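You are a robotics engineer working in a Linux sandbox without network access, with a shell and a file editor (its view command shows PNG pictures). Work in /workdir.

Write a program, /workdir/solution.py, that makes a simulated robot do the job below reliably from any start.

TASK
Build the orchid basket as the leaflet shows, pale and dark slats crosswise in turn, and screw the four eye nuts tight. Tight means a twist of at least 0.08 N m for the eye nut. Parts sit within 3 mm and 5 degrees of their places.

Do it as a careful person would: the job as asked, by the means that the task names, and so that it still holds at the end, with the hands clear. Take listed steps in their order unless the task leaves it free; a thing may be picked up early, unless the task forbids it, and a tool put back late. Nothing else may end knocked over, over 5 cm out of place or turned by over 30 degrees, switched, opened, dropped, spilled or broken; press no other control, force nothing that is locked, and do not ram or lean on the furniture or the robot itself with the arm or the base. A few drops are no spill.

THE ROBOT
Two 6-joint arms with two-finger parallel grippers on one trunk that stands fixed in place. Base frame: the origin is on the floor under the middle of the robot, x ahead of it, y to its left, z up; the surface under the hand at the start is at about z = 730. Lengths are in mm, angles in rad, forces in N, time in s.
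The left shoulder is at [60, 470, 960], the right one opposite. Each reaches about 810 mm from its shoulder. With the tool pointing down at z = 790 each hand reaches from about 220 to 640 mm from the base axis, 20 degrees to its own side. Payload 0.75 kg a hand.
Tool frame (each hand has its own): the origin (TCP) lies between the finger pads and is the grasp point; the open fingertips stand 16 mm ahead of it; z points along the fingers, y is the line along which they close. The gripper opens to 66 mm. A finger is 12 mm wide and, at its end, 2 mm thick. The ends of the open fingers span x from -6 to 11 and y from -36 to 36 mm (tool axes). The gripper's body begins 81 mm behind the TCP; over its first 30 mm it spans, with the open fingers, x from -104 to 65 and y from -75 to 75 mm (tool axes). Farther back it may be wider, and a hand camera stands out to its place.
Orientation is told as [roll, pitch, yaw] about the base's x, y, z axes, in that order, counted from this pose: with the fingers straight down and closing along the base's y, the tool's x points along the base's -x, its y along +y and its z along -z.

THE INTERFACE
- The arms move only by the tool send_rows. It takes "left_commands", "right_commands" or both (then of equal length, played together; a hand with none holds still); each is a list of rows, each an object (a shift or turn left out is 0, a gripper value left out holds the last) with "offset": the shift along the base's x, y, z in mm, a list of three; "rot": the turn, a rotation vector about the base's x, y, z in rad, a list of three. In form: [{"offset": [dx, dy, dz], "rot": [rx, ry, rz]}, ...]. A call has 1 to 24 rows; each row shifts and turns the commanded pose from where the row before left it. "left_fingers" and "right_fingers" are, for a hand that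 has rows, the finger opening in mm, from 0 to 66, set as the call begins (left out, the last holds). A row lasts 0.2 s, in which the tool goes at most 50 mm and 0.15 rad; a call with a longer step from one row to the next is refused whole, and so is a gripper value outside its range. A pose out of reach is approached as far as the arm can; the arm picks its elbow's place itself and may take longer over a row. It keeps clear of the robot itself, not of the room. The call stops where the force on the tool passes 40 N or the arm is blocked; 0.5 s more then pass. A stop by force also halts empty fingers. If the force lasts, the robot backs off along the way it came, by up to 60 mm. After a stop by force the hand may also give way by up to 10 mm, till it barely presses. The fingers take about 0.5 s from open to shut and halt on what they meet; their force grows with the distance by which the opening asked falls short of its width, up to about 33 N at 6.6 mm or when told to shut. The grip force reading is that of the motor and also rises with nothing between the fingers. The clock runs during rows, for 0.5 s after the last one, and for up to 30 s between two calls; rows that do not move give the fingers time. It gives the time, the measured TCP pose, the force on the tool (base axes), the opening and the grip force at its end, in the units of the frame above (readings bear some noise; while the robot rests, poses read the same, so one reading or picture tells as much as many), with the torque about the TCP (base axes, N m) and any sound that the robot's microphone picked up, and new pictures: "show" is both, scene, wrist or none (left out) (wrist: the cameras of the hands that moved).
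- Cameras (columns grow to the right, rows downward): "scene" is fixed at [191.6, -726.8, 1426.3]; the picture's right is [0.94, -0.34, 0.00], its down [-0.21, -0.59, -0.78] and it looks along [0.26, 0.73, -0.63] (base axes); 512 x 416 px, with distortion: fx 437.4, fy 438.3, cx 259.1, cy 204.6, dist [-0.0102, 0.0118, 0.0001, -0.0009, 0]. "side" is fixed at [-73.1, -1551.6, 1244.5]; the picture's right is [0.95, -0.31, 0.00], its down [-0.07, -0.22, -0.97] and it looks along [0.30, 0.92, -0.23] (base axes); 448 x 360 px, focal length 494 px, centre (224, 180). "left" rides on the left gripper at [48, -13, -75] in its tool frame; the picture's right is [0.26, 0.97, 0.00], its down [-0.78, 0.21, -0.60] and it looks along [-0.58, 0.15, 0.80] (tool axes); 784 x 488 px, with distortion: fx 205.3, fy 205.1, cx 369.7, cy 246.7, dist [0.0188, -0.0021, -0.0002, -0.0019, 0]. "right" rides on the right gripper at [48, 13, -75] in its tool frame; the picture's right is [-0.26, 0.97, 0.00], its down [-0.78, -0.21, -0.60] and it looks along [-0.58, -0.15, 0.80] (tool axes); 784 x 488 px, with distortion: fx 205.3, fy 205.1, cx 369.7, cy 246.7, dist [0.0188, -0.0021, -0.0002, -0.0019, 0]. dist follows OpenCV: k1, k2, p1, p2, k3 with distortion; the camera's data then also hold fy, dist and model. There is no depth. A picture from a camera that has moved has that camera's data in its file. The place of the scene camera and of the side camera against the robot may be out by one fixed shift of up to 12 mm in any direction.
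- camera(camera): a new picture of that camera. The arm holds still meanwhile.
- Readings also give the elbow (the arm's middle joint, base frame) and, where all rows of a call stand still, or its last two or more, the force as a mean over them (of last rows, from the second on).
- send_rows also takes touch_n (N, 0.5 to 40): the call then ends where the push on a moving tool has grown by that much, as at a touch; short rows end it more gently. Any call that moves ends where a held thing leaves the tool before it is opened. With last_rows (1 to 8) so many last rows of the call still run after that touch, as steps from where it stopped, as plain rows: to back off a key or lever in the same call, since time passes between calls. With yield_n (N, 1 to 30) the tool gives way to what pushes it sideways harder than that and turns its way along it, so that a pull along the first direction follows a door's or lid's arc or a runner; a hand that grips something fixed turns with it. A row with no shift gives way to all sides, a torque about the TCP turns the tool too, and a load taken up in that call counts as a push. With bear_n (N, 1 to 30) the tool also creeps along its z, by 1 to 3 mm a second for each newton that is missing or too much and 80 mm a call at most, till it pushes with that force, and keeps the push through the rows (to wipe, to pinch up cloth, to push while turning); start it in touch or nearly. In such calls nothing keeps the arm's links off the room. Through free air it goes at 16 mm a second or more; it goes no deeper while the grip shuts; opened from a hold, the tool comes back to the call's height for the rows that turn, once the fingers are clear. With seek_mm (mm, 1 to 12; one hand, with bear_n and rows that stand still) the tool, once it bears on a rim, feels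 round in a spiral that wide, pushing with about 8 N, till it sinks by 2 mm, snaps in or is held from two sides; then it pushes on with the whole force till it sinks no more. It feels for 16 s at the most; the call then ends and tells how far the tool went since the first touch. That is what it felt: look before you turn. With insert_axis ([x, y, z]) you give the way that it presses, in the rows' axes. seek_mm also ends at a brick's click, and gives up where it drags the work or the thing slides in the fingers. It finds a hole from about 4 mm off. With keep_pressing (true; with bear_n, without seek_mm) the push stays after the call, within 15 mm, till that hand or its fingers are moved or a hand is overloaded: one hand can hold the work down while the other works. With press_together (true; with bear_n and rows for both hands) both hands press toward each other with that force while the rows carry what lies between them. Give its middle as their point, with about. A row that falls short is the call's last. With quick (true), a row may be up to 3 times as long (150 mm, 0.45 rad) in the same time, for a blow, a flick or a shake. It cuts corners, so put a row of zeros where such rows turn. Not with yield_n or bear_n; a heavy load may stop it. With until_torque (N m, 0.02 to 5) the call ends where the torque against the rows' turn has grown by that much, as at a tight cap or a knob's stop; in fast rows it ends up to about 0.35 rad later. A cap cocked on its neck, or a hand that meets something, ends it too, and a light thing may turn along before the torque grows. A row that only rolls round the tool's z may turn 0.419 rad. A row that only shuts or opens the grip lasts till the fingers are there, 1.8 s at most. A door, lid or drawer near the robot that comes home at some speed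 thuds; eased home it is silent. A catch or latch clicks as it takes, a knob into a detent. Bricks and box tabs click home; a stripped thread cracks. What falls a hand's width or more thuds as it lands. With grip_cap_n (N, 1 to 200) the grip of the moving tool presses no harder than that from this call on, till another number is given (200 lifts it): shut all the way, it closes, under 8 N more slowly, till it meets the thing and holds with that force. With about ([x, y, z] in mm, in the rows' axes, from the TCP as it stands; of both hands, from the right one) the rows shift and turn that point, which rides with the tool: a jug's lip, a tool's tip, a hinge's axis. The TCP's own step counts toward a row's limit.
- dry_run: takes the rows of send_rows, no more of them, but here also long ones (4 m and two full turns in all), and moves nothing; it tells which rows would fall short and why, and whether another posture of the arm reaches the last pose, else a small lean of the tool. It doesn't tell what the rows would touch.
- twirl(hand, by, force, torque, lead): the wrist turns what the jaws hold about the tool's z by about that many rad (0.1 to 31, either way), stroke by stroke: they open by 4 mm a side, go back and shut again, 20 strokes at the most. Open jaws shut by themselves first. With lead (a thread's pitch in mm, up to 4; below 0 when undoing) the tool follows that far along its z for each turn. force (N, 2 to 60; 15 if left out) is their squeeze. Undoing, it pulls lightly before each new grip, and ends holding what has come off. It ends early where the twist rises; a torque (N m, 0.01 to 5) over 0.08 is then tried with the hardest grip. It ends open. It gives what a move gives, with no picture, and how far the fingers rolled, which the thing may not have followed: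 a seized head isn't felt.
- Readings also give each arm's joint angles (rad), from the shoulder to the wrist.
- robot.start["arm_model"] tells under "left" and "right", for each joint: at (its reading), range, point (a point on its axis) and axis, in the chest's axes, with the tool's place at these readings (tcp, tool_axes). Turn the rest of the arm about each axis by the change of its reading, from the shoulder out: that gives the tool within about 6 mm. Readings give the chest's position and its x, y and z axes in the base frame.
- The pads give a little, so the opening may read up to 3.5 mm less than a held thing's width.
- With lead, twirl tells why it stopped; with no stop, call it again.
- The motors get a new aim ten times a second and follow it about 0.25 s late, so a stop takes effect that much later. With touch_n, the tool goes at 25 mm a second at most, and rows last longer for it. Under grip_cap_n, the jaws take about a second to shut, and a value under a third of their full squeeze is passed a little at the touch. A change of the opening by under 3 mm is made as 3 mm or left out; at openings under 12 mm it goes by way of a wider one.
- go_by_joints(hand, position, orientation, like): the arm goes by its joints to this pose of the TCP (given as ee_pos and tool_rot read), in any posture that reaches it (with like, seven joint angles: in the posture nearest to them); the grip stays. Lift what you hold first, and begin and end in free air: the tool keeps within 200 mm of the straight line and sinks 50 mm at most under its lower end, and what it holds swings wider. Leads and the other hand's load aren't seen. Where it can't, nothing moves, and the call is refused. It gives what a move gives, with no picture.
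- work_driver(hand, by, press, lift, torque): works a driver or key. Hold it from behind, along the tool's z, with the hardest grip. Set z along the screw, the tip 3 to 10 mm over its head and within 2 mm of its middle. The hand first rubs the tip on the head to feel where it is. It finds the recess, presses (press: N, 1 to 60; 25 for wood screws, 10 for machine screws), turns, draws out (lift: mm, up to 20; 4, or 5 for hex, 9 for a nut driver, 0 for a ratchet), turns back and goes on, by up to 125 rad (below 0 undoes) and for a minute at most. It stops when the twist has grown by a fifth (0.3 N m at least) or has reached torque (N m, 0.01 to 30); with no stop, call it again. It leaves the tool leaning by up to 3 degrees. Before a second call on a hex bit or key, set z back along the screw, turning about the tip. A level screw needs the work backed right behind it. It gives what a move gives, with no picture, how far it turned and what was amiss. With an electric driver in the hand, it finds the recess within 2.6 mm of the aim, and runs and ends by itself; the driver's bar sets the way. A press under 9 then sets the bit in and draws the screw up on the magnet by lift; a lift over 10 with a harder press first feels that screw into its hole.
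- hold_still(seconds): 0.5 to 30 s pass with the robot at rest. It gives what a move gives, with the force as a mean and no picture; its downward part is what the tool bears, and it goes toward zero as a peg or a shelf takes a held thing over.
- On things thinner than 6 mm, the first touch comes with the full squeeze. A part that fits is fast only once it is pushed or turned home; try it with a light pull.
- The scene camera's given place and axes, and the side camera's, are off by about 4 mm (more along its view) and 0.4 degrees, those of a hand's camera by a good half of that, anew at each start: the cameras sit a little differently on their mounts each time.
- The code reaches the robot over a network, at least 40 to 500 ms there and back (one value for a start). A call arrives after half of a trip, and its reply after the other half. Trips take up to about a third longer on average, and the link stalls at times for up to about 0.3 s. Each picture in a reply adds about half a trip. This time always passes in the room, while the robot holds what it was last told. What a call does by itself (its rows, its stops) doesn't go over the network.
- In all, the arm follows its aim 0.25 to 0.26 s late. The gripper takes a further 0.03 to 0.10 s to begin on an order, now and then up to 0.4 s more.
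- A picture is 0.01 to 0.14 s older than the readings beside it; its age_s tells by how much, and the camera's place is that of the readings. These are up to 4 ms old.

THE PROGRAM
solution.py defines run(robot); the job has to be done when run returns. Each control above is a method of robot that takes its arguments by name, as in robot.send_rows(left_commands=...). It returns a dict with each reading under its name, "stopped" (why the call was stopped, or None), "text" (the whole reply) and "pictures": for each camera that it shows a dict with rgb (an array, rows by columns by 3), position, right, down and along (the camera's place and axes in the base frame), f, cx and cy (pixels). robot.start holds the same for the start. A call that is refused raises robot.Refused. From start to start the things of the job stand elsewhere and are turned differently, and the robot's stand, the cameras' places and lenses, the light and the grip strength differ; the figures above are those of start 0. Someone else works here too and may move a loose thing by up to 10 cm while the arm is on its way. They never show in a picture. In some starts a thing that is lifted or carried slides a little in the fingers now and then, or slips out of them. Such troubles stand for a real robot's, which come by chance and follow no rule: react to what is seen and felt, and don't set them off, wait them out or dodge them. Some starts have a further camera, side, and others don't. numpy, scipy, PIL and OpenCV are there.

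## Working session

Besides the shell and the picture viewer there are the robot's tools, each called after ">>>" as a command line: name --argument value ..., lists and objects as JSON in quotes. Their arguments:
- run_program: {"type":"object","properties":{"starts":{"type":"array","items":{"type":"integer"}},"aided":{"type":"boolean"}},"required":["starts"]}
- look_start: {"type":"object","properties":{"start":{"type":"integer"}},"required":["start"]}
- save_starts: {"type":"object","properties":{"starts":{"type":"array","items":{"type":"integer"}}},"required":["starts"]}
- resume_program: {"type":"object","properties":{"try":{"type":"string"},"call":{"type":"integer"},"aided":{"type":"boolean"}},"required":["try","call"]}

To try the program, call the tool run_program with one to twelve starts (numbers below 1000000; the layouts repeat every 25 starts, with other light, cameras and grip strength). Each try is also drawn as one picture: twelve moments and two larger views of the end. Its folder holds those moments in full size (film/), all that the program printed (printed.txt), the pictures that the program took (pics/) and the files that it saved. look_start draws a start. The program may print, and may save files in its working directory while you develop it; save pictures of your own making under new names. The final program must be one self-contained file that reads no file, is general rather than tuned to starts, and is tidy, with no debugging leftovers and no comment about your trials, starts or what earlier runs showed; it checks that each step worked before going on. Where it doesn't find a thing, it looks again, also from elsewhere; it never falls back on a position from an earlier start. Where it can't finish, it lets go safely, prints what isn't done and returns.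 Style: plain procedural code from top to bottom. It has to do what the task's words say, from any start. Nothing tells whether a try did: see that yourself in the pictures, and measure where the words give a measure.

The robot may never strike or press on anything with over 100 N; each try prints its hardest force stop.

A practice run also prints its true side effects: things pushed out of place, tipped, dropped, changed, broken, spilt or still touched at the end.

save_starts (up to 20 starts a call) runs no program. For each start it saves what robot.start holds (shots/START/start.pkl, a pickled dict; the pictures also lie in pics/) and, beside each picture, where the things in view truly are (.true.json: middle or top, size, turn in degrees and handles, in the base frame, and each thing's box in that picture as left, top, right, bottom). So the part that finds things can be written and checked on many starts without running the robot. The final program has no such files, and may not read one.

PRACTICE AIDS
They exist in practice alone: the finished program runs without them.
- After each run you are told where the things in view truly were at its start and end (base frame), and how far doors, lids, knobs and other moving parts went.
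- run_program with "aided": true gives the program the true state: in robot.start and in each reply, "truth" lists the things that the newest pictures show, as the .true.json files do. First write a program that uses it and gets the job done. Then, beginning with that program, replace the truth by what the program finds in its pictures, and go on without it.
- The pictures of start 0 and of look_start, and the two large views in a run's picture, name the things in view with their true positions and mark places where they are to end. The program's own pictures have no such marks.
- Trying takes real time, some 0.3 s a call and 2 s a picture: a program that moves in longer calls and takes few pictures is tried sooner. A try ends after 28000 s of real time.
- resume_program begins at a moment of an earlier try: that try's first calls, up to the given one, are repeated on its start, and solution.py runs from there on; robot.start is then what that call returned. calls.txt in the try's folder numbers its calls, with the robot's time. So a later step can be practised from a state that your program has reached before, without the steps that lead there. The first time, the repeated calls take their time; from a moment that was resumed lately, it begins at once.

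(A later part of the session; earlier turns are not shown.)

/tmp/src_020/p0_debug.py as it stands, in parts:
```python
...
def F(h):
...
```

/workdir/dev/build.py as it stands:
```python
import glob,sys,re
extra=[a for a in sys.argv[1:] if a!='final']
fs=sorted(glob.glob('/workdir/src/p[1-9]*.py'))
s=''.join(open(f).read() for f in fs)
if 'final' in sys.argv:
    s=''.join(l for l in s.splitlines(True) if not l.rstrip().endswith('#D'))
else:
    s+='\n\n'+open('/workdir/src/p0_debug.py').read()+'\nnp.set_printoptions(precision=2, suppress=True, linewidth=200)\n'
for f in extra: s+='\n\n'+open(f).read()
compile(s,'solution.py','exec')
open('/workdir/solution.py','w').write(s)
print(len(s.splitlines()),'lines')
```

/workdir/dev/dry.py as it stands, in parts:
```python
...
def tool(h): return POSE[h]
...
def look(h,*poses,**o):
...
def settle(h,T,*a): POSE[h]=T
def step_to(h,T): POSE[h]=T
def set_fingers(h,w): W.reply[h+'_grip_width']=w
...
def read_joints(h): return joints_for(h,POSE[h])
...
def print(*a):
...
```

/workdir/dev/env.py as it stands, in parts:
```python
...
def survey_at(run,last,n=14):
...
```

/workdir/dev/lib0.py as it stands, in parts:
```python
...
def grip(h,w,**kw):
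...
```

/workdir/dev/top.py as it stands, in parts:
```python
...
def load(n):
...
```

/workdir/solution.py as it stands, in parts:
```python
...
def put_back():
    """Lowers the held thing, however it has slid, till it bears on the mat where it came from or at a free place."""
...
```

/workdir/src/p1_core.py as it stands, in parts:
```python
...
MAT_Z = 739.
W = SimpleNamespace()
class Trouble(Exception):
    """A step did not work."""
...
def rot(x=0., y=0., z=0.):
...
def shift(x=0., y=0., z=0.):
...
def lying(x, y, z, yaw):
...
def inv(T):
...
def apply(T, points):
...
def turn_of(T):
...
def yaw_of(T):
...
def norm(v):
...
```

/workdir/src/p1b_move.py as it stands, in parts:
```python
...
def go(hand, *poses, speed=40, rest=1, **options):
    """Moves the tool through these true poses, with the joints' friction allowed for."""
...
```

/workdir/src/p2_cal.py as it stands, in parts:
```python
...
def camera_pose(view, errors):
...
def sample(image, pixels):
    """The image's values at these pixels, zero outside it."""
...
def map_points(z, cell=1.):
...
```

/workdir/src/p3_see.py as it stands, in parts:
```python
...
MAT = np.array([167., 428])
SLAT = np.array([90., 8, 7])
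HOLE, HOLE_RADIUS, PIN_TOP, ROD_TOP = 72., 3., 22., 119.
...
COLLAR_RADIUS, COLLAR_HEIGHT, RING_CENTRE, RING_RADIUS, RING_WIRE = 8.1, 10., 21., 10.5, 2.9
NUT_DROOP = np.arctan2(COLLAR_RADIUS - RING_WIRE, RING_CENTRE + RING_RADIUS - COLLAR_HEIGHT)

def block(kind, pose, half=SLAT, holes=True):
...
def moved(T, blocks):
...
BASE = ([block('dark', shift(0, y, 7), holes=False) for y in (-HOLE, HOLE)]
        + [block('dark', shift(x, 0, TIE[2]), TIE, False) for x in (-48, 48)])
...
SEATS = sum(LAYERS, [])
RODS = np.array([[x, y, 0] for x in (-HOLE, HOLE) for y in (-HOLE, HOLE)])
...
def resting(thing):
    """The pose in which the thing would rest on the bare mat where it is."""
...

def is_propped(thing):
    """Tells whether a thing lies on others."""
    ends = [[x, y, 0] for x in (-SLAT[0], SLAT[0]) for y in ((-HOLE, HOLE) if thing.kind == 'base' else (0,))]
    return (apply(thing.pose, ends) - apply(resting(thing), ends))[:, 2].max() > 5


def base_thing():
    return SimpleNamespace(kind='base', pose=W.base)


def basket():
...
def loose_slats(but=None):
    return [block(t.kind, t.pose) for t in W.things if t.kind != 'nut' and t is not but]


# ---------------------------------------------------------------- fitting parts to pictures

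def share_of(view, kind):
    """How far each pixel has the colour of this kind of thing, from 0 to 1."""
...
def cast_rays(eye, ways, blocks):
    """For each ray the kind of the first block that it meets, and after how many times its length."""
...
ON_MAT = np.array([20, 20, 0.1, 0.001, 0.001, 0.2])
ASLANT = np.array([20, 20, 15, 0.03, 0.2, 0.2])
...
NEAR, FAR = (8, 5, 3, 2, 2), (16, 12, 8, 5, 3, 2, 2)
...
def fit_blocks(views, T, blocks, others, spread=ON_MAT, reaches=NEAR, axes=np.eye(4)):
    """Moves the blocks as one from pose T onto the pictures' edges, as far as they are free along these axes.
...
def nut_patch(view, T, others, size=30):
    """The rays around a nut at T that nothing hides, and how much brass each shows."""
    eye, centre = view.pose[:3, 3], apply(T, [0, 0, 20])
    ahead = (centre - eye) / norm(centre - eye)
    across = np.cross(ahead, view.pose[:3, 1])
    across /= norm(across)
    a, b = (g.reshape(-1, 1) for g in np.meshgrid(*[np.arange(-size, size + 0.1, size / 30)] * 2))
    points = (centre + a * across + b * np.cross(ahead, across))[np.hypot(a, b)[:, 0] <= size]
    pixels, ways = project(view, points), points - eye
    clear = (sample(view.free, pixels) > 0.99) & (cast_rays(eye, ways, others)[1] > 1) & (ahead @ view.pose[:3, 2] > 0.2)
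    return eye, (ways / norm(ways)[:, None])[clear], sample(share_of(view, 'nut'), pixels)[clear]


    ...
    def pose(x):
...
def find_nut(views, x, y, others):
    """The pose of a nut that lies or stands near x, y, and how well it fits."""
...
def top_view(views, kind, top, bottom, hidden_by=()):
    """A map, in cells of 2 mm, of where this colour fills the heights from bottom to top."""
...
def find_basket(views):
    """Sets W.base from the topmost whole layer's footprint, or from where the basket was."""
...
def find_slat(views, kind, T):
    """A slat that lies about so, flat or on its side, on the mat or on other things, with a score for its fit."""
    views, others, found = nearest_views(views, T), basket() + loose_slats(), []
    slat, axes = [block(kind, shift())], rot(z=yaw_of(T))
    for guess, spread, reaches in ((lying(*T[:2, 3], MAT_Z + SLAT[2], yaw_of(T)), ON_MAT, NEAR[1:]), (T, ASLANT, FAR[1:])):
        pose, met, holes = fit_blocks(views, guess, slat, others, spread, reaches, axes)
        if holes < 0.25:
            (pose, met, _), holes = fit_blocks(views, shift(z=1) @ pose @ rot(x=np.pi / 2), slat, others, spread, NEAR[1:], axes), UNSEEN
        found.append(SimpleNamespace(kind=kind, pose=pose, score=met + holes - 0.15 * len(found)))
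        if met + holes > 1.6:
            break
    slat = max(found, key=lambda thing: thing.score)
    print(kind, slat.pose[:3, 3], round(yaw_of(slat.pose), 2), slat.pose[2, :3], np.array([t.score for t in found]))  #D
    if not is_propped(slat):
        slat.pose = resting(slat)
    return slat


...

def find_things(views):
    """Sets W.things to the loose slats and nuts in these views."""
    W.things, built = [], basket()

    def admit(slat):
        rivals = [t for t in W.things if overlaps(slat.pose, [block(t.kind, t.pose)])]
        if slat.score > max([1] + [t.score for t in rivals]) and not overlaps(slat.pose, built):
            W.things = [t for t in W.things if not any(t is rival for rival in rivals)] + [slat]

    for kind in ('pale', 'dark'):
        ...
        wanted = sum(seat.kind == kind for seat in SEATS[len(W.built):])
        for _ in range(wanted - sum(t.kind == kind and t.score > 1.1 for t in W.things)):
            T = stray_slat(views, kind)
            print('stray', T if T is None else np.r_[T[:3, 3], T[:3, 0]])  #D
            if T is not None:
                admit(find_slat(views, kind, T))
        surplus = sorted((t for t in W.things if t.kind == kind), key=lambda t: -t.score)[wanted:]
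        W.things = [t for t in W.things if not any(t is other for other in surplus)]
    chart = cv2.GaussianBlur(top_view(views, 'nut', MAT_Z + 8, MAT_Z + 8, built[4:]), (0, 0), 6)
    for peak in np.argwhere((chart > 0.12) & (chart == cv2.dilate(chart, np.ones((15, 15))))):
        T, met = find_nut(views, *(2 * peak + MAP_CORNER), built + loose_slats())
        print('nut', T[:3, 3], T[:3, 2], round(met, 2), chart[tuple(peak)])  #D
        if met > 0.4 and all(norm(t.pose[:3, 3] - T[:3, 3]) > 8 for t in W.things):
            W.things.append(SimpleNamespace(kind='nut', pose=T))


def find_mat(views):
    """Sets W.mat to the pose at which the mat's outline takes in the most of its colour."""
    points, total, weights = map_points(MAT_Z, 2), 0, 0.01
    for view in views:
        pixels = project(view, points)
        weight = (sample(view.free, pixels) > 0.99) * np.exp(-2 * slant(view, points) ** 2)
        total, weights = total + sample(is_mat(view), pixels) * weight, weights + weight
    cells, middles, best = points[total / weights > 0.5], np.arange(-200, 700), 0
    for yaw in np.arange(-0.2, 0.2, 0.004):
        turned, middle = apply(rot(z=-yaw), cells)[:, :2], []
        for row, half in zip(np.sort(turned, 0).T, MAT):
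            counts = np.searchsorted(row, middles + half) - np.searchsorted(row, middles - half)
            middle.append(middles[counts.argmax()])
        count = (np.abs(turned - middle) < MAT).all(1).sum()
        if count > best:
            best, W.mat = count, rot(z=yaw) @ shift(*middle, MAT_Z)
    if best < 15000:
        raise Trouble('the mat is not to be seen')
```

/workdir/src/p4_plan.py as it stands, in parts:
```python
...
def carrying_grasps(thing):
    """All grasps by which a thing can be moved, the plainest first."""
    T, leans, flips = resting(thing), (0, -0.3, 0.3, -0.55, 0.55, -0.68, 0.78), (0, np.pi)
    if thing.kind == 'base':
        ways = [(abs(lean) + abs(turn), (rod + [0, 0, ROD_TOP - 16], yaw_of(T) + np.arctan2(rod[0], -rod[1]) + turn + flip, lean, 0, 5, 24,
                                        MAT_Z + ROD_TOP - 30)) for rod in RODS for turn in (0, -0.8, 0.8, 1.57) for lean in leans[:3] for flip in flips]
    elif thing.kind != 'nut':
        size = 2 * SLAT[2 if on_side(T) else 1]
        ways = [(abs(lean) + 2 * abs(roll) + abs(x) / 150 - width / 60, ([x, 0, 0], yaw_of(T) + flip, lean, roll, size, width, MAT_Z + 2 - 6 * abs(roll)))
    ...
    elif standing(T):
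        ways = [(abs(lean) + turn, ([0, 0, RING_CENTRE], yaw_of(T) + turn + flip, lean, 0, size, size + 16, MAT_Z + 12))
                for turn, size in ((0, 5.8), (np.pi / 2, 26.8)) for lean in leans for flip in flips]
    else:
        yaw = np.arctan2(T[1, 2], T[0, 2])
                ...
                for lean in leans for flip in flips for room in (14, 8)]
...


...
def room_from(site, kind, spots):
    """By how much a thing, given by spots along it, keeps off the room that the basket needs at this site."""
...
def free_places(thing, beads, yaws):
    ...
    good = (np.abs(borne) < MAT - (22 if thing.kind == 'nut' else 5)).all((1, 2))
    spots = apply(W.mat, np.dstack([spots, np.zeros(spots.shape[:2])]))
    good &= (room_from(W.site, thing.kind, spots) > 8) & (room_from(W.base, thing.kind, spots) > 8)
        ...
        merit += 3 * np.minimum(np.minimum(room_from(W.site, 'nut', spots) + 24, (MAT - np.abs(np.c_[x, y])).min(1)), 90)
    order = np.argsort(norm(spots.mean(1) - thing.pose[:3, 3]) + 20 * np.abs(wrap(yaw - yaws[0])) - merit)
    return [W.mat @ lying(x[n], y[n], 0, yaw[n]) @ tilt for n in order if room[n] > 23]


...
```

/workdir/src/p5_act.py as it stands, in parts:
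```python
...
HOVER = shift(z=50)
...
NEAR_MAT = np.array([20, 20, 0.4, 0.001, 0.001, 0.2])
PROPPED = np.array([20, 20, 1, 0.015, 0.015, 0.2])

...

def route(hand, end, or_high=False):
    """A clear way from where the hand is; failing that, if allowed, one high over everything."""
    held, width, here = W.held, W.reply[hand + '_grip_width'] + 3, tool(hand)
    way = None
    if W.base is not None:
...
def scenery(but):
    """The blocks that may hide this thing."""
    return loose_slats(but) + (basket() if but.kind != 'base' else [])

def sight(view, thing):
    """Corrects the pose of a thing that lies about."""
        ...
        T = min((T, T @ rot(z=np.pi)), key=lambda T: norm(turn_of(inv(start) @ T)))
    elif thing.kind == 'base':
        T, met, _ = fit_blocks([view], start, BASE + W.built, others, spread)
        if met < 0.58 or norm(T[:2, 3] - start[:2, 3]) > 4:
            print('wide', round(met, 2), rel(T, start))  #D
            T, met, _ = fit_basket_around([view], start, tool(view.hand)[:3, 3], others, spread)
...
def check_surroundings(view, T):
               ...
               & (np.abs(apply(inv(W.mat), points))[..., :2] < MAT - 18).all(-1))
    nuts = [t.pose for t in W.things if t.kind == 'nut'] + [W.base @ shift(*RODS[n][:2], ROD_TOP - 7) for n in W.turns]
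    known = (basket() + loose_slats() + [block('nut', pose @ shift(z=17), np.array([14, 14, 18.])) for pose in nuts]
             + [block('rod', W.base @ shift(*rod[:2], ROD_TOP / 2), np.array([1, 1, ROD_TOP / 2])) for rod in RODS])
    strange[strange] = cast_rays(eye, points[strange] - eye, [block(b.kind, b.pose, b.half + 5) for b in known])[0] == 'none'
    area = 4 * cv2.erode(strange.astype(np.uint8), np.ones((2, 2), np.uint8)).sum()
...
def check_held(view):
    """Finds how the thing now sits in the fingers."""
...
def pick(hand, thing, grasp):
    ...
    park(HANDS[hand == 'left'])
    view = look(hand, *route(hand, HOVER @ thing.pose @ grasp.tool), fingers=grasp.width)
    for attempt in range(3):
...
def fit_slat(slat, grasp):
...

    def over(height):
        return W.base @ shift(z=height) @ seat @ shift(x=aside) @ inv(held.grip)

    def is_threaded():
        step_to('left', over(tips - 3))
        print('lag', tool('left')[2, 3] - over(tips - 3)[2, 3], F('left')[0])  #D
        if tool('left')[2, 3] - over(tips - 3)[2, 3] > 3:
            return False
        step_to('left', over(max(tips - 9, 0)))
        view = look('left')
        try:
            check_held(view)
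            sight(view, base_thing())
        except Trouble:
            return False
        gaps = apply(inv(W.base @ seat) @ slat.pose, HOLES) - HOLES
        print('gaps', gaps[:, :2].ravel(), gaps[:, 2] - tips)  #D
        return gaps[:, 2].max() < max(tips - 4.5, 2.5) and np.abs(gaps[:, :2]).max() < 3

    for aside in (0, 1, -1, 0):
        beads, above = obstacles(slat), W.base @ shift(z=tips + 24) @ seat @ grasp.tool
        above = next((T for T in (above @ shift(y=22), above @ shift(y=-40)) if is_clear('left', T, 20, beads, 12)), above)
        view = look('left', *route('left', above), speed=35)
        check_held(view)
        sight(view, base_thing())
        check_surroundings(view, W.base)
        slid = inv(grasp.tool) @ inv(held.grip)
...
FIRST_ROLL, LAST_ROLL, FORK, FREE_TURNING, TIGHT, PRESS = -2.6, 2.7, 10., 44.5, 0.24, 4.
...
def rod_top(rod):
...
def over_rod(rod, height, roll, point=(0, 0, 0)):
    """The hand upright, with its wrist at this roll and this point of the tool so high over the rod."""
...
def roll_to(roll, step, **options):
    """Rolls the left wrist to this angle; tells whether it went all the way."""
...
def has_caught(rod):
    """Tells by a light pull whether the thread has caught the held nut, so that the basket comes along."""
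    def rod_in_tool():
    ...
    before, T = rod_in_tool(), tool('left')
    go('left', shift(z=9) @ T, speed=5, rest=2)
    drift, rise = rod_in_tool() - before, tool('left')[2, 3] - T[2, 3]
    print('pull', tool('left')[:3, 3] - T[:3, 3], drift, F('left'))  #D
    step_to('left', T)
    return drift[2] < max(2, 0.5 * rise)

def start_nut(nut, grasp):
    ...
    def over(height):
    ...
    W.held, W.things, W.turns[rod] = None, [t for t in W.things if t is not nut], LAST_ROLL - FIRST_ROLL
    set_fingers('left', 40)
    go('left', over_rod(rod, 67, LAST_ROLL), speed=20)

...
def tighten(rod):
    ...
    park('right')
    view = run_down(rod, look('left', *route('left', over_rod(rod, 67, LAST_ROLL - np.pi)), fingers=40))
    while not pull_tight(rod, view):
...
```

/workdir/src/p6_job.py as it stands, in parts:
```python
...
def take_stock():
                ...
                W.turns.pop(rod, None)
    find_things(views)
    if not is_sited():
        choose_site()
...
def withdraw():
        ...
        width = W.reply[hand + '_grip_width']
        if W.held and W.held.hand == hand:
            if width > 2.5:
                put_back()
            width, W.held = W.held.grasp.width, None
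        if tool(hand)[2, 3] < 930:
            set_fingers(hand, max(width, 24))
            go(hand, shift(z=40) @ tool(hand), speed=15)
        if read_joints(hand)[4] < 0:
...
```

```bash
cd /workdir; python3 - <<'E'
p='src/p3_see.py'; s=open(p).read()
old=s[s.index("def is_propped"):s.index("def base_thing")]
new='''def is_propped(thing):
    """Tells whether a thing lies or leans on others."""
    ends = [[x, y, 0] for x in (-SLAT[0], SLAT[0]) for y in ((-HOLE, HOLE) if thing.kind == 'base' else (0,))]
    return ((apply(thing.pose, ends) - apply(resting(thing), ends))[:, 2].max() > 5
            or norm(turn_of(inv(resting(thing)) @ thing.pose)) > 0.25)


'''
s=s.replace(old,new)
old=s[s.index("    for guess, spread, reaches in ((lying("):s.index("        pose, met, holes = fit_blocks(views, guess, slat")]
new='''    flat = lying(*T[:2, 3], MAT_Z + SLAT[2], yaw_of(T))
    leaning = [(shift(z=3) @ flat @ rot(x=roll), ASLANT, NEAR) for roll in (-0.6, 0.6)]
    for guess, spread, reaches in [(flat, ON_MAT, NEAR[1:]), (T, ASLANT, FAR[1:])] + leaning:
'''
s=s.replace(old,new).replace("score=met + holes - 0.15 * len(found)))","score=met + holes - 0.15 * bool(found)))")
open(p,'w').write(s)

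p='src/p5_act.py'; s=open(p).read()
s=s.replace('''def route(hand, end, or_high=False):
    """A clear way from where the hand is; failing that, if allowed, one high over everything."""
    held, width, here = W.held, W.reply[hand + '_grip_width'] + 3, tool(hand)
''','''def route(hand, end, fingers=None, or_high=False):
    """A clear way from where the hand is; failing that, if allowed, one high over everything."""
    held, width, here = W.held, fingers or W.reply[hand + '_grip_width'] + 3, tool(hand)
''')
s=s.replace("*route(hand, HOVER @ thing.pose @ grasp.tool), fingers=grasp.width)","*route(hand, HOVER @ thing.pose @ grasp.tool, grasp.width), fingers=grasp.width)")
s=s.replace("*route('left', over_rod(rod, 67, LAST_ROLL - np.pi)), fingers=40)","*route('left', over_rod(rod, 67, LAST_ROLL - np.pi), 40), fingers=40)")
s=s.replace('''    elif thing.kind == 'base':
        T, met, _ = fit_blocks([view], start, BASE + W.built, others, spread)
''','''    elif thing.kind == 'base':
        spread = np.maximum(spread, STACKED * (len(W.built) / len(SEATS)) ** 2)
        T, met, _ = fit_blocks([view], start, BASE + W.built, others, spread)
''')
s=s.replace("PROPPED = np","STACKED = np.array([0, 0, 3, 0.01, 0.01, 0])\nPROPPED = np")
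s=s.replace('''    go('left', shift(z=9) @ T, speed=5, rest=2)
    drift, rise = rod_in_tool() - before, tool('left')[2, 3] - T[2, 3]
''','''    go('left', shift(z=11) @ T, speed=5, rest=2)
    drift = rod_in_tool() - before
''').replace("    return drift[2] < max(2, 0.5 * rise)","    return drift[2] < 6.5")
old=s[s.index("    def over(height):\n        return over_rod(rod"):s.index("    set_fingers('left', 40)\n    go('left', over_rod(rod, 67, LAST_ROLL)")]
new='''    def over(height):
        return over_rod(rod, height, FIRST_ROLL, held.grip[:3, 3] + [aside, 0, 0])

    for aside in (0, 1, -1, 0):
        view = look('left', *route('left', over(25) @ shift(x=-12)), speed=35)
        check_held(view)
        sight(view, base_thing())
        print('nut gap', nut.pose[:3, 3] - rod_top(rod), nut.pose[:3, 2], W.base[:3, 2])  #D
        if held.grip[2, 2] > -np.cos(0.12) or norm(held.grip[:3, 3] - held.first[:3, 3]) > 2.5:
            raise Trouble('a nut has slid in the fingers')
        settle('left', over(12), 1.5, [held.grip[:3, 3]])
        settle('left', over(5), 0.4, [held.grip[:3, 3]])
        W.held = None  # A nut that may be on its rod must be let go, not carried off, if a step fails.
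        step_to('left', over(-4))
        print('lag', tool('left')[2, 3] - over(-4)[2, 3], F('left')[0])  #D
        roll_to(LAST_ROLL, 0.25)
        print('rolled', tool('left')[2, 3] - over(-4)[2, 3], F('left'))  #D
        if has_caught(rod):
            break
        print('MISS nut')  #D
        go('left', shift(z=25) @ tool('left'), speed=10)
        W.held = held
    else:
        raise Trouble('a nut does not go on')
    W.things, W.turns[rod] = [t for t in W.things if t is not nut], read_joints('left')[5] - FIRST_ROLL
'''
s=s.replace(old,new)
open(p,'w').write(s)

p='src/p4_plan.py'; s=open(p).read()
old=s[s.index("    spots = apply(W.mat, np.dstack("):s.index("    order = np.argsort(norm(spots.mean(1)")]
new='''    inland = (MAT - np.abs(spots)).min((1, 2))
    spots = apply(W.mat, np.dstack([spots, np.zeros(spots.shape[:2])]))
    good &= (room_from(W.site, thing.kind, spots) > 8) & (room_from(W.base, thing.kind, spots) > 8)
    room = np.zeros(len(good))
    room[good] = cKDTree(beads[:, :2]).query(spots[good][..., :2])[0].min(1)
    merit = 15 * np.minimum(room, 34) + 3 * np.minimum(np.minimum(room_from(W.site, thing.kind, spots) + 24, inland), 80)
'''
s=s.replace(old,new)
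open(p,'w').write(s)
E
for l in 100 119 134 199 268; do python3 /tmp/t4.py 030_start66 $l 385,100,750 | grep -E "stray|pale .38[0-9.]* +(9|10)[0-9]\."; echo; done
```

```text
pale [385.18 104.76 748.98] 0.02 [-0.01  0.65  0.76] [0.87 0.62 1.2  1.45]

pale [385.2  104.99 749.12] 0.02 [-0.01  0.64  0.77] [0.76 1.09 1.17 1.41]

pale [385.25 104.97 749.05] 0.02 [-0.01  0.64  0.77] [0.75 1.07 1.22 1.4 ]

pale [385.4  104.18 748.06] 0.02 [0.01 0.71 0.7 ] [1.12 1.06 1.26 1.8 ]

pale [385.27 104.02 748.24] 0.02 [0.01 0.71 0.71] [1.12 1.16 1.27 1.78]
```

```bash
cd /workdir; cat dev/dryall.sh; time bash dev/dryall.sh 0 1 2>&1 | tail -30
```

```text
# dev/dryall.sh P SEED
(timeout 560 python3 dev/dry.py $1 $2 0 1 2 3 4 5 6 7 8 9 10 11 12 > /tmp/d1.txt 2>&1 &  timeout 560 python3 dev/dry.py $1 $2 13 14 15 16 17 18 19 20 21 22 23 24 > /tmp/d2.txt 2>&1; wait)
cat /tmp/d1.txt /tmp/d2.txt | awk '{o=$1" "$2" "$3" "$4; for(i=5;i<=NF;i++) if ($i ~ /^!/) o=o" "$i" "$(i+1)" "$(i+2)" "$(i+3); print o}' | cut -c1-160 | head -30
CRASH Traceback (most recent
File "/workdir/dev/dry.py", line 70,
try: run(SimpleNamespace(Refused=KeyboardInterrupt))  
~~~^^^^^^^^^^^^^^^^^^^^^^^^^^^^^^^^^^^^^^^^^^^^   
File "/workdir/src/p6_job.py", line 168,
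work_on()   
~~~~~~~^^   
File "/workdir/src/p6_job.py", line 143,
next_step()   
~~~~~~~~~^^   
File "/workdir/dev/dry.py", line 63,
k=progress(); _next()  
~~~~~^^   
File "/workdir/src/p6_job.py", line 107,
clear_site()   
~~~~~~~~~~^^   
File "/workdir/src/p6_job.py", line 91,
move_thing(*move)   
~~~~~~~~~~^^^^^^^   
File "/workdir/src/p5_act.py", line 206,
if pick(hand, thing, grasp):
~~~~^^^^^^^^^^^^^^^^^^^^   
File "/workdir/dev/dry.py", line 54,
LOG.append(h[0].upper()+t.kind[0]+('%+.1f'%g.lean if g.lean else
~~~~~^^^^^^^   
File "/workdir/src/p5_act.py", line 119,
view = look(hand, *route(hand,
~~~~~^^^^^^^^^^^^^^^^^^^^^^^^^^^^^^^^^^^^^^^^^^^^^^^^^^^^   
TypeError: route() takes 2
   
real	0m26.024s
user	0m48.664s
sys	0m0.591s
```

```bash
cd /workdir; grep -n "TROUBLE" runs/030_start65/log.txt | cut -c1-100; for n in $(grep -n "missed a part" runs/030_start65/log.txt | cut -d: -f1); do sed -n "$((n-14)),${n}p" runs/030_start65/log.txt | grep "== pick\|sight\|closed\|^\[v" | cut -c1-190; echo; done
```

```text
428:TROUBLE the fingers have missed a part 286 
521:TROUBLE the fingers have missed a part 348 
579:TROUBLE the fingers have missed a part 384 
637:TROUBLE the fingers have missed a part 420 
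1365:TROUBLE something has been moved 981 
1409:TROUBLE something has been moved 1009 
1722:TROUBLE a nut has slid in the fingers 1283 
1787:TROUBLE the fingers have missed a part 1335 
1837:TROUBLE the fingers have missed a part 1371 
1887:TROUBLE the fingers have missed a part 1407 
1937:TROUBLE the fingers have missed a part 1443 
2008:TROUBLE a move was stopped 1494 
2282:TROUBLE a nut has slid in the fingers 1728 
[v072 call 278 t=490 cpu=44]
== pick left nut [421.61 271.47 738.99] lean 0 [ 3.   -0.01 28.01]
[v073 call 280 t=501 cpu=44]
sight nut [420.62 272.07 739.03] [ 0.61  0.98  0.04  0.41 -1.15 22.21] 0.64
[v074 call 283 t=504 cpu=44]
sight nut [420.47 271.99 739.06] [ -0.07   0.15   0.03  -1.23   0.9  -14.9 ] 0.64
closed [-0.31 -0.71 -0.16] [ 0.24  0.62  0.91 -2.28 -2.85 -0.27] (array([ 2.7, -1.8,  9.8]), array([ 0.2 ,  0.25, -0.08]), 9.4, 33.3)

[v093 call 338 t=649 cpu=66]
== pick left nut [420.69 271.29 739.03] lean 0 [ 3.   -0.   27.97]
[v094 call 340 t=657 cpu=66]
sight nut [419.86 272.19 739.03] [ 0.91  0.82 -0.   -1.14 -0.98  6.79] 0.62
[v095 call 345 t=662 cpu=67]
sight nut [419.64 272.19 739.05] [ 0.    0.21  0.02 -0.51  0.97 -3.78] 0.63
closed [ 0.03 -0.63  0.42] [-0.64  1.41  1.32 -3.31 -4.86 -0.92] (array([ 2.6, -0.8,  7.6]), array([ 0.09,  0.3 , -0.04]), 9.7, 32.9)

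== pick left nut [419.45 271.29 739.02] lean 0 [ 3.   -0.02 27.98]
[v110 call 376 t=776 cpu=83]
sight nut [418.38 272.4  739.04] [ 1.13  1.05  0.02 -0.2   0.11 13.15] 0.61
[v111 call 381 t=780 cpu=83]
sight nut [418.19 272.42 739.06] [  0.02   0.19   0.02  -0.27   0.4  -15.22] 0.6
closed [ 0.07 -0.64  0.49] [-0.08  0.83  0.82  1.83 -1.71  0.31] (array([-4.2,  2. ,  5.3]), array([-0.16, -0.32,  0.04]), 9.5, 33.1)

== pick left nut [418.18 271.48 739.05] lean 0 [-3.   -0.01 27.95]
[v126 call 412 t=897 cpu=104]
sight nut [417.11 271.39 739.02] [-0.07  1.07 -0.03  3.43 -0.48 -7.42] 0.79
[v127 call 417 t=901 cpu=105]
sight nut [416.96 271.7  739.04] [ 0.31  0.15  0.02  0.88  0.24 20.53] 0.89
closed [-0.48  1.69 -1.31] [ 0.47 -1.77  1.13  3.63  1.88  7.06] (array([-0.4,  1. ,  7.9]), array([0.09, 0.02, 0.01]), 9.7, 33.0)

== pick left nut [416.65 269.44 739.06] lean -0.3 [-4.4   0.02 28.12]
[v366 call 1327 t=2668 cpu=245]
sight nut [415.86 269.74 739.01] [  0.17   0.82  -0.06  -4.74  -1.47 -37.66] 0.89
[v367 call 1332 t=2672 cpu=245]
sight nut [415.4  269.03 739.01] [-0.78  0.32  0.    2.87  2.84  4.29] 0.91
closed [-0.18  1.74 -0.92] [-0.19 -1.4   1.74  1.48  9.44  6.88] (array([-4.7,  2.8,  5.8]), array([ 0.01, -0.08, -0.05]), 9.2, 33.1)

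== pick left nut [415.51 269.51 738.99] lean -0.3 [-4.42 -0.04 28.19]
[v382 call 1363 t=2795 cpu=272]
sight nut [414.46 269.9  739.  ] [0.19 1.1  0.02 5.7  0.56 3.48] 0.88
[v383 call 1368 t=2799 cpu=272]
sight nut [414.35 269.79 738.99] [-0.13  0.09 -0.01 -2.46  1.49  4.77] 0.9
closed [0.73 0.97 0.25] [-2.14 -1.06  0.06 -9.04  1.08  3.26] (array([-2.3,  0.4,  6.6]), array([-0.14, -0.19,  0.  ]), 8.4, 32.7)

== pick left nut [414.81 269.49 739.09] lean 0.3 [ 1.33  0.   29.86]
[v398 call 1399 t=2917 cpu=293]
sight nut [413.64 269.88 739.05] [ 0.2   1.21 -0.04 -3.04  0.2  -9.25] 0.89
[v399 call 1404 t=2921 cpu=294]
sight nut [413.48 269.6  739.07] [-0.31  0.11  0.02 -0.78  0.58  3.54] 0.88
closed [ 0.09 -0.7  -0.01] [ 0.27  0.72  0.43  1.16 -2.54 -1.09] (array([ 3.3, -3.7,  8.4]), array([0.17, 0.26, 0.08]), 8.5, 32.9)

== pick left nut [414.45 269.78 739.06] lean 0.3 [ 1.32  0.   29.89]
[v414 call 1435 t=3046 cpu=321]
sight nut [413.04 270.58 739.07] [ 0.55  1.53  0.02 -2.57  1.07 28.02] 0.88
[v415 call 1440 t=3051 cpu=321]
sight nut [412.81 270.43 739.09] [ -0.19   0.2    0.02   0.86   0.47 -40.2 ] 0.88
closed [-0.28 -0.41 -0.03] [ 1.39  0.27  0.3   4.4  -3.38 -3.26] (array([-3.4,  1.2,  7.1]), array([-0.23, -0.25, -0.15]), 8.5, 32.9)
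```

```bash
cd /workdir; sed -i 's/for turn, size in ((0, 5.8), (np.pi \/ 2, 26.8))/for turn, size in ((0, 5.8), (np.pi \/ 2, 26.8))/; s/size, size + 16, MAT_Z + 12))/size, size + 16, MAT_Z + 16))/' src/p4_plan.py; grep -n "route" dev/dry.py; for n in 1365 1409 1722 2282; do sed -n "$((n-14)),${n}p" runs/030_start65/log.txt | grep -v "  go\|  settle" | cut -c1-190; echo; done; grep -h -B4 "nut has slid" runs/029*/log.txt runs/030*/log.txt | grep "held nut" | cut -c1-80
```

```text
56:_route=route
57:def route(h,e,**k):
58:    global WAY; WAY=(h,tool(h)[:3,3],joints_for(h,tool(h)),e[:3,3],joints_for(h,e)); return _route(h,e,**k)
sight base [413.72 406.58 738.55] [-0.06  0.07  0.1   0.13 -0.15 -1.05] 0.67
 step 47.46 (array([-2.6,  0. , 10.1]), array([-0.04, -0.28,  0.27]), 5.2, 32.8) yaw -0.004
[v259 call 977 t=1890 cpu=158]
sight base [413.96 406.52 738.55] [ 0.03  0.25  0.01 -0.11 -0.72 -4.25] 0.71
 step 47.61 (array([ 2.7, -2.5, 12.7]), array([0.1 , 0.15, 0.27]), 5.2, 33.1) yaw -0.008
[v260 call 979 t=1894 cpu=159]
sight base [414.04 406.42 738.1 ] [ 0.09  0.09 -0.45 -0.05  0.32  0.9 ] 0.71
nut on 3 [-0.7  -0.13 -4.63] [-0.  0.  1.] -0.88 0.87 turned 47.6
== pick left nut [401.34 248.98 749.43] lean -0.68 [ 0.1   9.81 26.97]
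[v261 call 981 t=1903 cpu=159]
sight nut [399.38 249.67 749.38] [-1.51  0.3   1.4   3.01 -4.48 -8.71] 0.7
strange 428
TROUBLE something has been moved 981 

[v275 call 1006 t=1990 cpu=161]
basket [413.98 406.38 738.85] [ 0. -0.  1.] 0.831039755351682
rod 0 0.0
rod 1 0.0
rod 2 1.9498614480628738e-13
nut [401.48 248.49 749.27] [-0.87 -0.44 -0.23] 0.68 0.40916198
nut [588.39 -43.57 749.27] [ 0.94 -0.24 -0.25] 0.84 0.44837666
== pick left nut [401.48 248.49 749.27] lean -0.68 [ 0.1  10.   27.06]
[v276 call 1009 t=2017 cpu=177]
sight nut [399.58 249.26 749.38] [ -1.53   0.43   1.29   3.06 -11.85  -6.5 ] 0.7
strange 452
TROUBLE something has been moved 1009 

[v349 call 1275 t=2511 cpu=215]
sight nut [434.41  44.48 739.02] [-0.02 -0.28  0.   11.86  0.72 -1.25] 0.91
[v350 call 1278 t=2514 cpu=216]
sight nut [434.23  44.55 739.07] [  0.19   0.03   0.05   0.92  -2.28 -10.95] 0.9
closed [-2.95 -0.94 -0.87] [ 1.69 -0.22  0.98 -3.09  6.02 -2.48] (array([-1.3,  0.1,  7.7]), array([ 0.25,  0.13, -0.02]), 15.8, 33.1)
== start nut 2
[v351 call 1283 t=2527 cpu=216]
held nut [  1.83   0.87   0.02  39.99 -26.54 -18.75] 0.88 (array([ 8.6, -4. , -1.1]), array([ 0.16,  0.28, -0.08]), 15.7, 32.5)
sight base [411.77 403.37 739.09] [-0.43 -0.23  1.27 -0.38 -0.73 -1.25] 0.9
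nut gap [-3.22  6.58 24.43] [-0.05  0.02  1.  ]
TROUBLE a nut has slid in the fingers 1283 

[v500 call 1720 t=3645 cpu=397]
sight nut [437.24  56.98 739.02] [-0.81  0.66 -0.45 -8.58 -0.14 -9.91] 0.9
[v501 call 1723 t=3647 cpu=397]
sight nut [437.21  57.16 739.07] [  0.17  -0.08   0.05   2.18  -1.48 -13.65] 0.9
closed [-0.17 -0.18  0.49] [ 0.    0.2   0.   -2.17  1.11 -5.78] (array([0.3, 0.1, 6. ]), array([0.03, 0.  , 0.03]), 15.8, 33.3)
== start nut 0
[v502 call 1728 t=3662 cpu=398]
held nut [  1.86   0.94   0.04  25.45 -61.33 -81.87] 0.86 (array([ 6.4,  0.5, -2.9]), array([-0.07,  0.11,  0.  ]), 15.5, 33.2)
sight base [410.91 402.22 739.04] [ 0.78 -0.13 -0.38 -0.8  -3.2  -3.58] 0.75
nut gap [-6.18  5.21 28.45] [-0.07  0.03  1.  ]
TROUBLE a nut has slid in the fingers 1728 

held nut [ -1.92  -1.03   0.03  46.86 -30.39   6.51] 0.86 (array([11.1, -1.9, -1
held nut [  1.83   0.87   0.02  39.99 -26.54 -18.75] 0.88 (array([ 8.6, -4. , -1
held nut [  1.86   0.94   0.04  25.45 -61.33 -81.87] 0.86 (array([ 6.4,  0.5, -2
held nut [ -0.66   0.53   0.18 -78.22 116.64 -60.99] 0.75 (array([ 9.5, -4.1, -0
held nut [  2.04  -0.04   0.01 -19.62 -17.48 -61.96] 0.84 (array([ 5. , -8.5, -0
held nut [   2.3     0.77    0.1    63.26  -83.59 -118.07] 0.88 (array([11.5, -3
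```

```bash
cd /workdir; sed -i 's/^def route(h,e,\*\*k)/def route(h,e,*a,**k)/; s/return _route(h,e,\*\*k)/return _route(h,e,*a,**k)/' dev/dry.py; python3 dev/show.py 030_start65 261 276 plain
```

```text
(no output)
```

View /tmp/a.png

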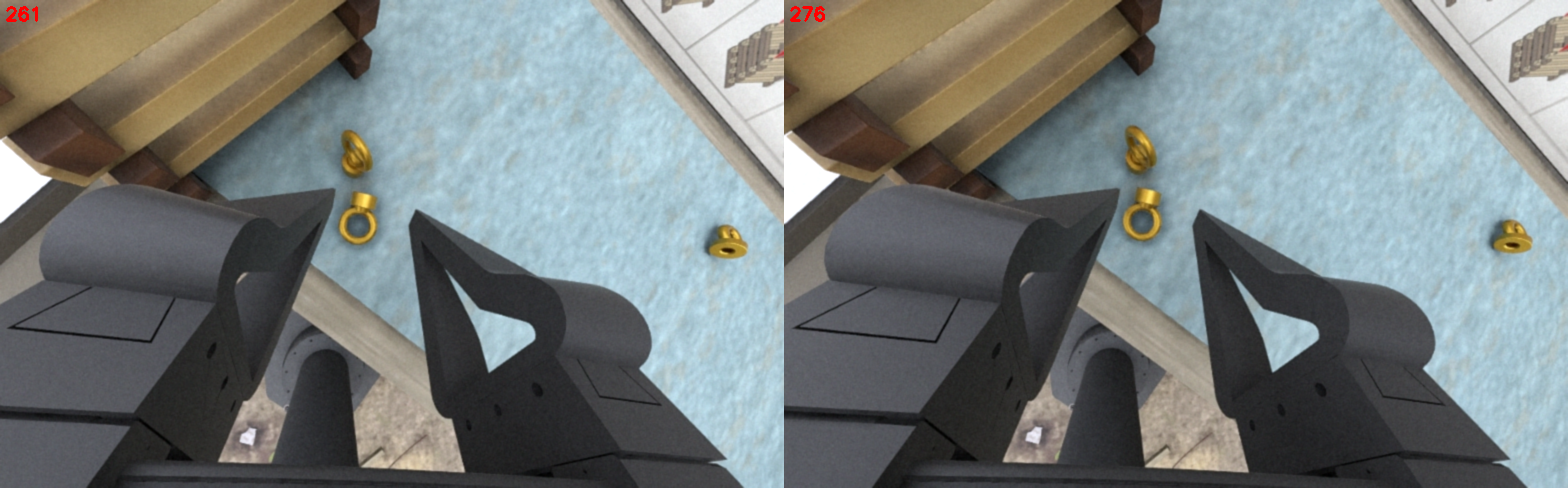

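```bash
cd /workdir; time bash dev/dryall.sh 0 1 2>&1 | tail -30
```

```text
0 OK 39 13s
1 OK 40 12s
2 OK 40 13s
3 OK 39 14s
4 OK 42 17s
5 OK 41 15s
6 OK 40 11s
7 OK 39 10s
8 OK 39 14s
9 OK 39 14s
10 OK 39 14s
11 OK 38 10s
12 OK 40 9s
13 OK 41 14s
14 OK 39 14s
15 OK 38 12s
16 OK 37 9s
17 OK 40 12s
18 OK 40 11s
19 OK 38 13s
20 OK 40 14s
21 OK 40 15s
22 OK 40 17s
23 OK 40 13s
24 OK 40 11s
real	2m45.967s
user	5m19.300s
sys	0m1.551s
```

```bash
cd /workdir; python3 - <<'E'
p='src/p3_see.py'; s=open(p).read()
s=s.replace('''for t in W.things if t.kind != 'nut' and t is not but]
''','''for t in W.things if t.kind != 'nut' and t is not but]


def loose_nuts(but=None):
    return [block('nut', t.pose @ shift(z=NUT[2]), NUT) for t in W.things if t.kind == 'nut' and t is not but]
''')
s=s.replace("NUT_DROOP = np","NUT = np.array([RING_RADIUS + RING_WIRE, COLLAR_RADIUS, (RING_CENTRE + RING_RADIUS + RING_WIRE) / 2])\nNUT_DROOP = np")
s=s.replace('''    """The rays around a nut at T that nothing hides, and how much brass each shows."""''','''    """The rays around a nut at T that nothing hides and no other nut meets, and how much brass each shows."""''')
s=s.replace('''    clear = (sample(view.free, pixels) > 0.99) & (cast_rays(eye, ways, others)[1] > 1) & (ahead @ view.pose[:3, 2] > 0.2)
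''','''    kinds, depth = cast_rays(eye, ways, others)
    clear = (sample(view.free, pixels) > 0.99) & (depth > 1) & (kinds != 'nut') & (ahead @ view.pose[:3, 2] > 0.2)
''')
old=s[s.index("    chart = cv2.GaussianBlur(top_view(views, 'nut'"):s.index("def find_mat")]
new='''

def find_nuts(views):
    """Adds the loose nuts in these views to W.things, the plainest first."""
    chart, cells = top_view(views, 'nut', MAT_Z + 8, MAT_Z + 8, basket()[4:]), map_points(MAT_Z, 2)[..., :2]
    for _ in range(10):
        blurred = cv2.GaussianBlur(chart, (0, 0), 5)
        if blurred.max() < 0.15:
            break
        spot = cells.reshape(-1, 2)[blurred.argmax()]
        T, met = find_nut(views, *spot, basket() + loose_slats() + loose_nuts())
        print('nut', T[:3, 3], T[:3, 2], round(met, 2), blurred.max())  #D
        if met > 0.4:
            W.things.append(SimpleNamespace(kind='nut', pose=T))
            spot = apply(T, [0, 0, NUT[2]])[:2]
        chart[norm(cells - spot) < 21] = 0


'''
s=s.replace(old,new).replace('''def find_things(views):
    """Sets W.things to the loose slats and nuts in these views."""''','''def find_slats(views):
    """Sets W.things to the loose slats in these views."""''')
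open(p,'w').write(s)
p='src/p6_job.py'; s=open(p).read()
s=s.replace("    find_things(views)\n","    find_slats(views)\n    find_nuts(views)\n")
open(p,'w').write(s)
p='src/p5_act.py'; s=open(p).read()
s=s.replace("return loose_slats(but) + (basket()","return loose_slats(but) + loose_nuts(but) + (basket()")
old=s[s.index("    nuts = [t.pose for t in W.things"):s.index("    strange[strange] =")]
new='''    rods = [block('rod', shift(*rod[:2], ROD_TOP / 2), np.array([1, 1, ROD_TOP / 2])) for rod in RODS]
    nuts = [block('nut', shift(*RODS[n][:2], ROD_TOP + 10), NUT[[0, 0, 2]]) for n in W.turns]
    known = basket() + loose_slats() + loose_nuts() + moved(W.base, rods + nuts)
'''
s=s.replace(old,new)
open(p,'w').write(s)
E
grep -n "find_things" dev/*.py | grep -v "^dev/e[0-9]"; cat >> dev/env.py <<'E'
def find_things(vs): find_slats(vs); find_nuts(vs)
E
cat > /tmp/t6.py <<'E'
exec(open('/workdir/dev/env.py').read())
import io,contextlib,re
for f in sorted(glob.glob('/workdir/runs/%s/log.txt'%sys.argv[1])):
    L=open(f).read().split('\n'); run=f.split('/')[-2]; k=0
    for i,l in enumerate(L):
        if l.startswith('[v'): n=int(l[2:].split()[0])
        if l.startswith('basket') and not L[i-1].startswith('basket'):
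            k+=1
            if k not in (1,2,5,6): continue
            vs=survey_at(run,n); W.quiet=1
            if k==1:
                d=pickle.load(open('/workdir/runs/%s/v%03d.pkl'%(run,n+1),'rb')); W.errors=d['errors']; W.mat=d['state']['mat']
                for v in vs: v.pose=camera_pose(v,W.errors[v.hand])
            try: find_basket(vs)
            except Trouble: continue
            find_slats(vs); W.quiet=0
            b=io.StringIO()
            with contextlib.redirect_stdout(b): find_nuts(vs)
            _bi.print(run,n,'slats',sum(t.kind!='nut' for t in W.things)+len(W.built),'propped',sum(is_propped(t) for t in W.things),'nuts',sum(t.kind=='nut' for t in W.things)+len(W.turns),[' '.join(x.split()[-2:])[:9] for x in b.getvalue().strip().split('\n')],flush=True)
E
(timeout 550 python3 /tmp/t6.py '030_start6[4-8]' > /tmp/o1 2>&1 & timeout 550 python3 /tmp/t6.py '030_start7*' > /tmp/o2 2>&1; wait); cat /tmp/o1 /tmp/o2
```

```text
dev/state.py:5:with contextlib.redirect_stdout(io.StringIO()): find_basket(vs); find_things(vs); find_mat(vs)
030_start64 14 slats 16 propped 0 nuts 4 ['0.74 0.47', '0.9 0.473', '0.9 0.458', '0.64 0.44']
030_start64 29 slats 16 propped 0 nuts 4 ['0.88 0.47', '0.57 0.46', '0.91 0.45', '0.67 0.45']
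030_start65 14 slats 16 propped 0 nuts 4 ['0.87 0.56', '0.86 0.48', '0.89 0.47', '0.88 0.39']
030_start65 88 slats 16 propped 0 nuts 4 ['0.83 0.56', '0.75 0.49', '0.88 0.47', '0.82 0.39']
030_start65 141 slats 16 propped 0 nuts 4 ['0.84 0.57', '0.66 0.49', '0.88 0.47', '0.85 0.40']
030_start65 275 slats 16 propped 0 nuts 4 ['0.84 0.55', '0.65 0.48', '0.8 0.407']
030_start66 14 slats 16 propped 0 nuts 4 ['0.7 0.474', '0.76 0.46', '0.88 0.46', '0.91 0.45']
030_start66 37 slats 16 propped 0 nuts 4 ['0.69 0.48', '0.88 0.46', '0.9 0.457', '0.76 0.45']
030_start66 134 slats 16 propped 1 nuts 4 ['0.71 0.48', '0.91 0.46', '0.89 0.45', '0.88 0.45']
030_start66 149 slats 16 propped 1 nuts 4 ['0.73 0.48', '0.91 0.46', '0.88 0.45', '0.9 0.456']
030_start67 14 slats 16 propped 0 nuts 4 ['0.86 0.49', '0.89 0.49', '0.88 0.48', '0.75 0.48']
030_start67 62 slats 16 propped 0 nuts 4 ['0.85 0.51', '0.87 0.51', '0.88 0.49', '0.88 0.48']
030_start68 14 slats 16 propped 0 nuts 4 ['0.84 0.52', '0.81 0.51', '0.89 0.48', '0.88 0.48']
030_start68 38 slats 16 propped 0 nuts 4 ['0.84 0.52', '0.82 0.51', '0.87 0.48', '0.89 0.48']
030_start70 14 slats 16 propped 0 nuts 4 ['0.88 0.48', '0.9 0.472', '0.88 0.44', '0.92 0.43']
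030_start70 113 slats 16 propped 0 nuts 4 ['0.89 0.48', '0.85 0.48', '0.69 0.47', '0.83 0.46']
030_start70 284 slats 16 propped 0 nuts 4 ['0.88 0.48', '0.86 0.48', '0.82 0.40']
030_start70 308 slats 16 propped 0 nuts 4 ['0.88 0.48', '0.87 0.46', '0.9 0.402']
030_start71 14 slats 16 propped 0 nuts 4 ['0.84 0.54', '0.7 0.483', '0.88 0.46', '0.89 0.45']
030_start72 14 slats 16 propped 0 nuts 4 ['0.85 0.49', '0.87 0.48', '0.8 0.450', '0.91 0.44']
030_start72 125 slats 15 propped 0 nuts 4 ['0.89 0.47', '0.89 0.47', '0.89 0.45', '0.9 0.452']
030_start72 203 slats 15 propped 0 nuts 4 ['0.89 0.48', '0.89 0.46', '0.9 0.452', '0.9 0.451']
030_start72 217 slats 15 propped 0 nuts 4 ['0.89 0.48', '0.89 0.46', '0.9 0.455', '0.91 0.44']
030_start73 14 slats 16 propped 0 nuts 4 ['0.89 0.48', '0.88 0.46', '0.86 0.45', '0.84 0.43']
030_start74 14 slats 16 propped 0 nuts 4 ['0.82 0.52', '0.86 0.51', '0.87 0.50', '0.87 0.47']
030_start74 64 slats 16 propped 0 nuts 4 ['0.84 0.50', '0.85 0.50', '0.87 0.49', '0.87 0.49']
030_start75 14 slats 16 propped 0 nuts 4 ['0.88 0.48', '0.89 0.48', '0.88 0.47', '0.91 0.45']
```

```bash
cd /workdir; python3 - <<'E'
p='src/p6_job.py'; s=open(p).read()
old='''        if W.held and W.held.hand == hand:
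            if width > 2.5:
                put_back()
            width, W.held = W.held.grasp.width, None
'''
new='''        if W.held and W.held.hand == hand:
            try:
                if width > 2.5:
                    put_back()
            finally:
                width, W.held = W.held.grasp.width, None
'''
assert old in s
s=s.replace(old,new)
open(p,'w').write(s)
E
python3 dev/build.py; python3 -m pyflakes solution.py 2>&1 | head; cp -r src dev/old/src_031
```

```text
1903 lines
python3.13: No module named pyflakes
```

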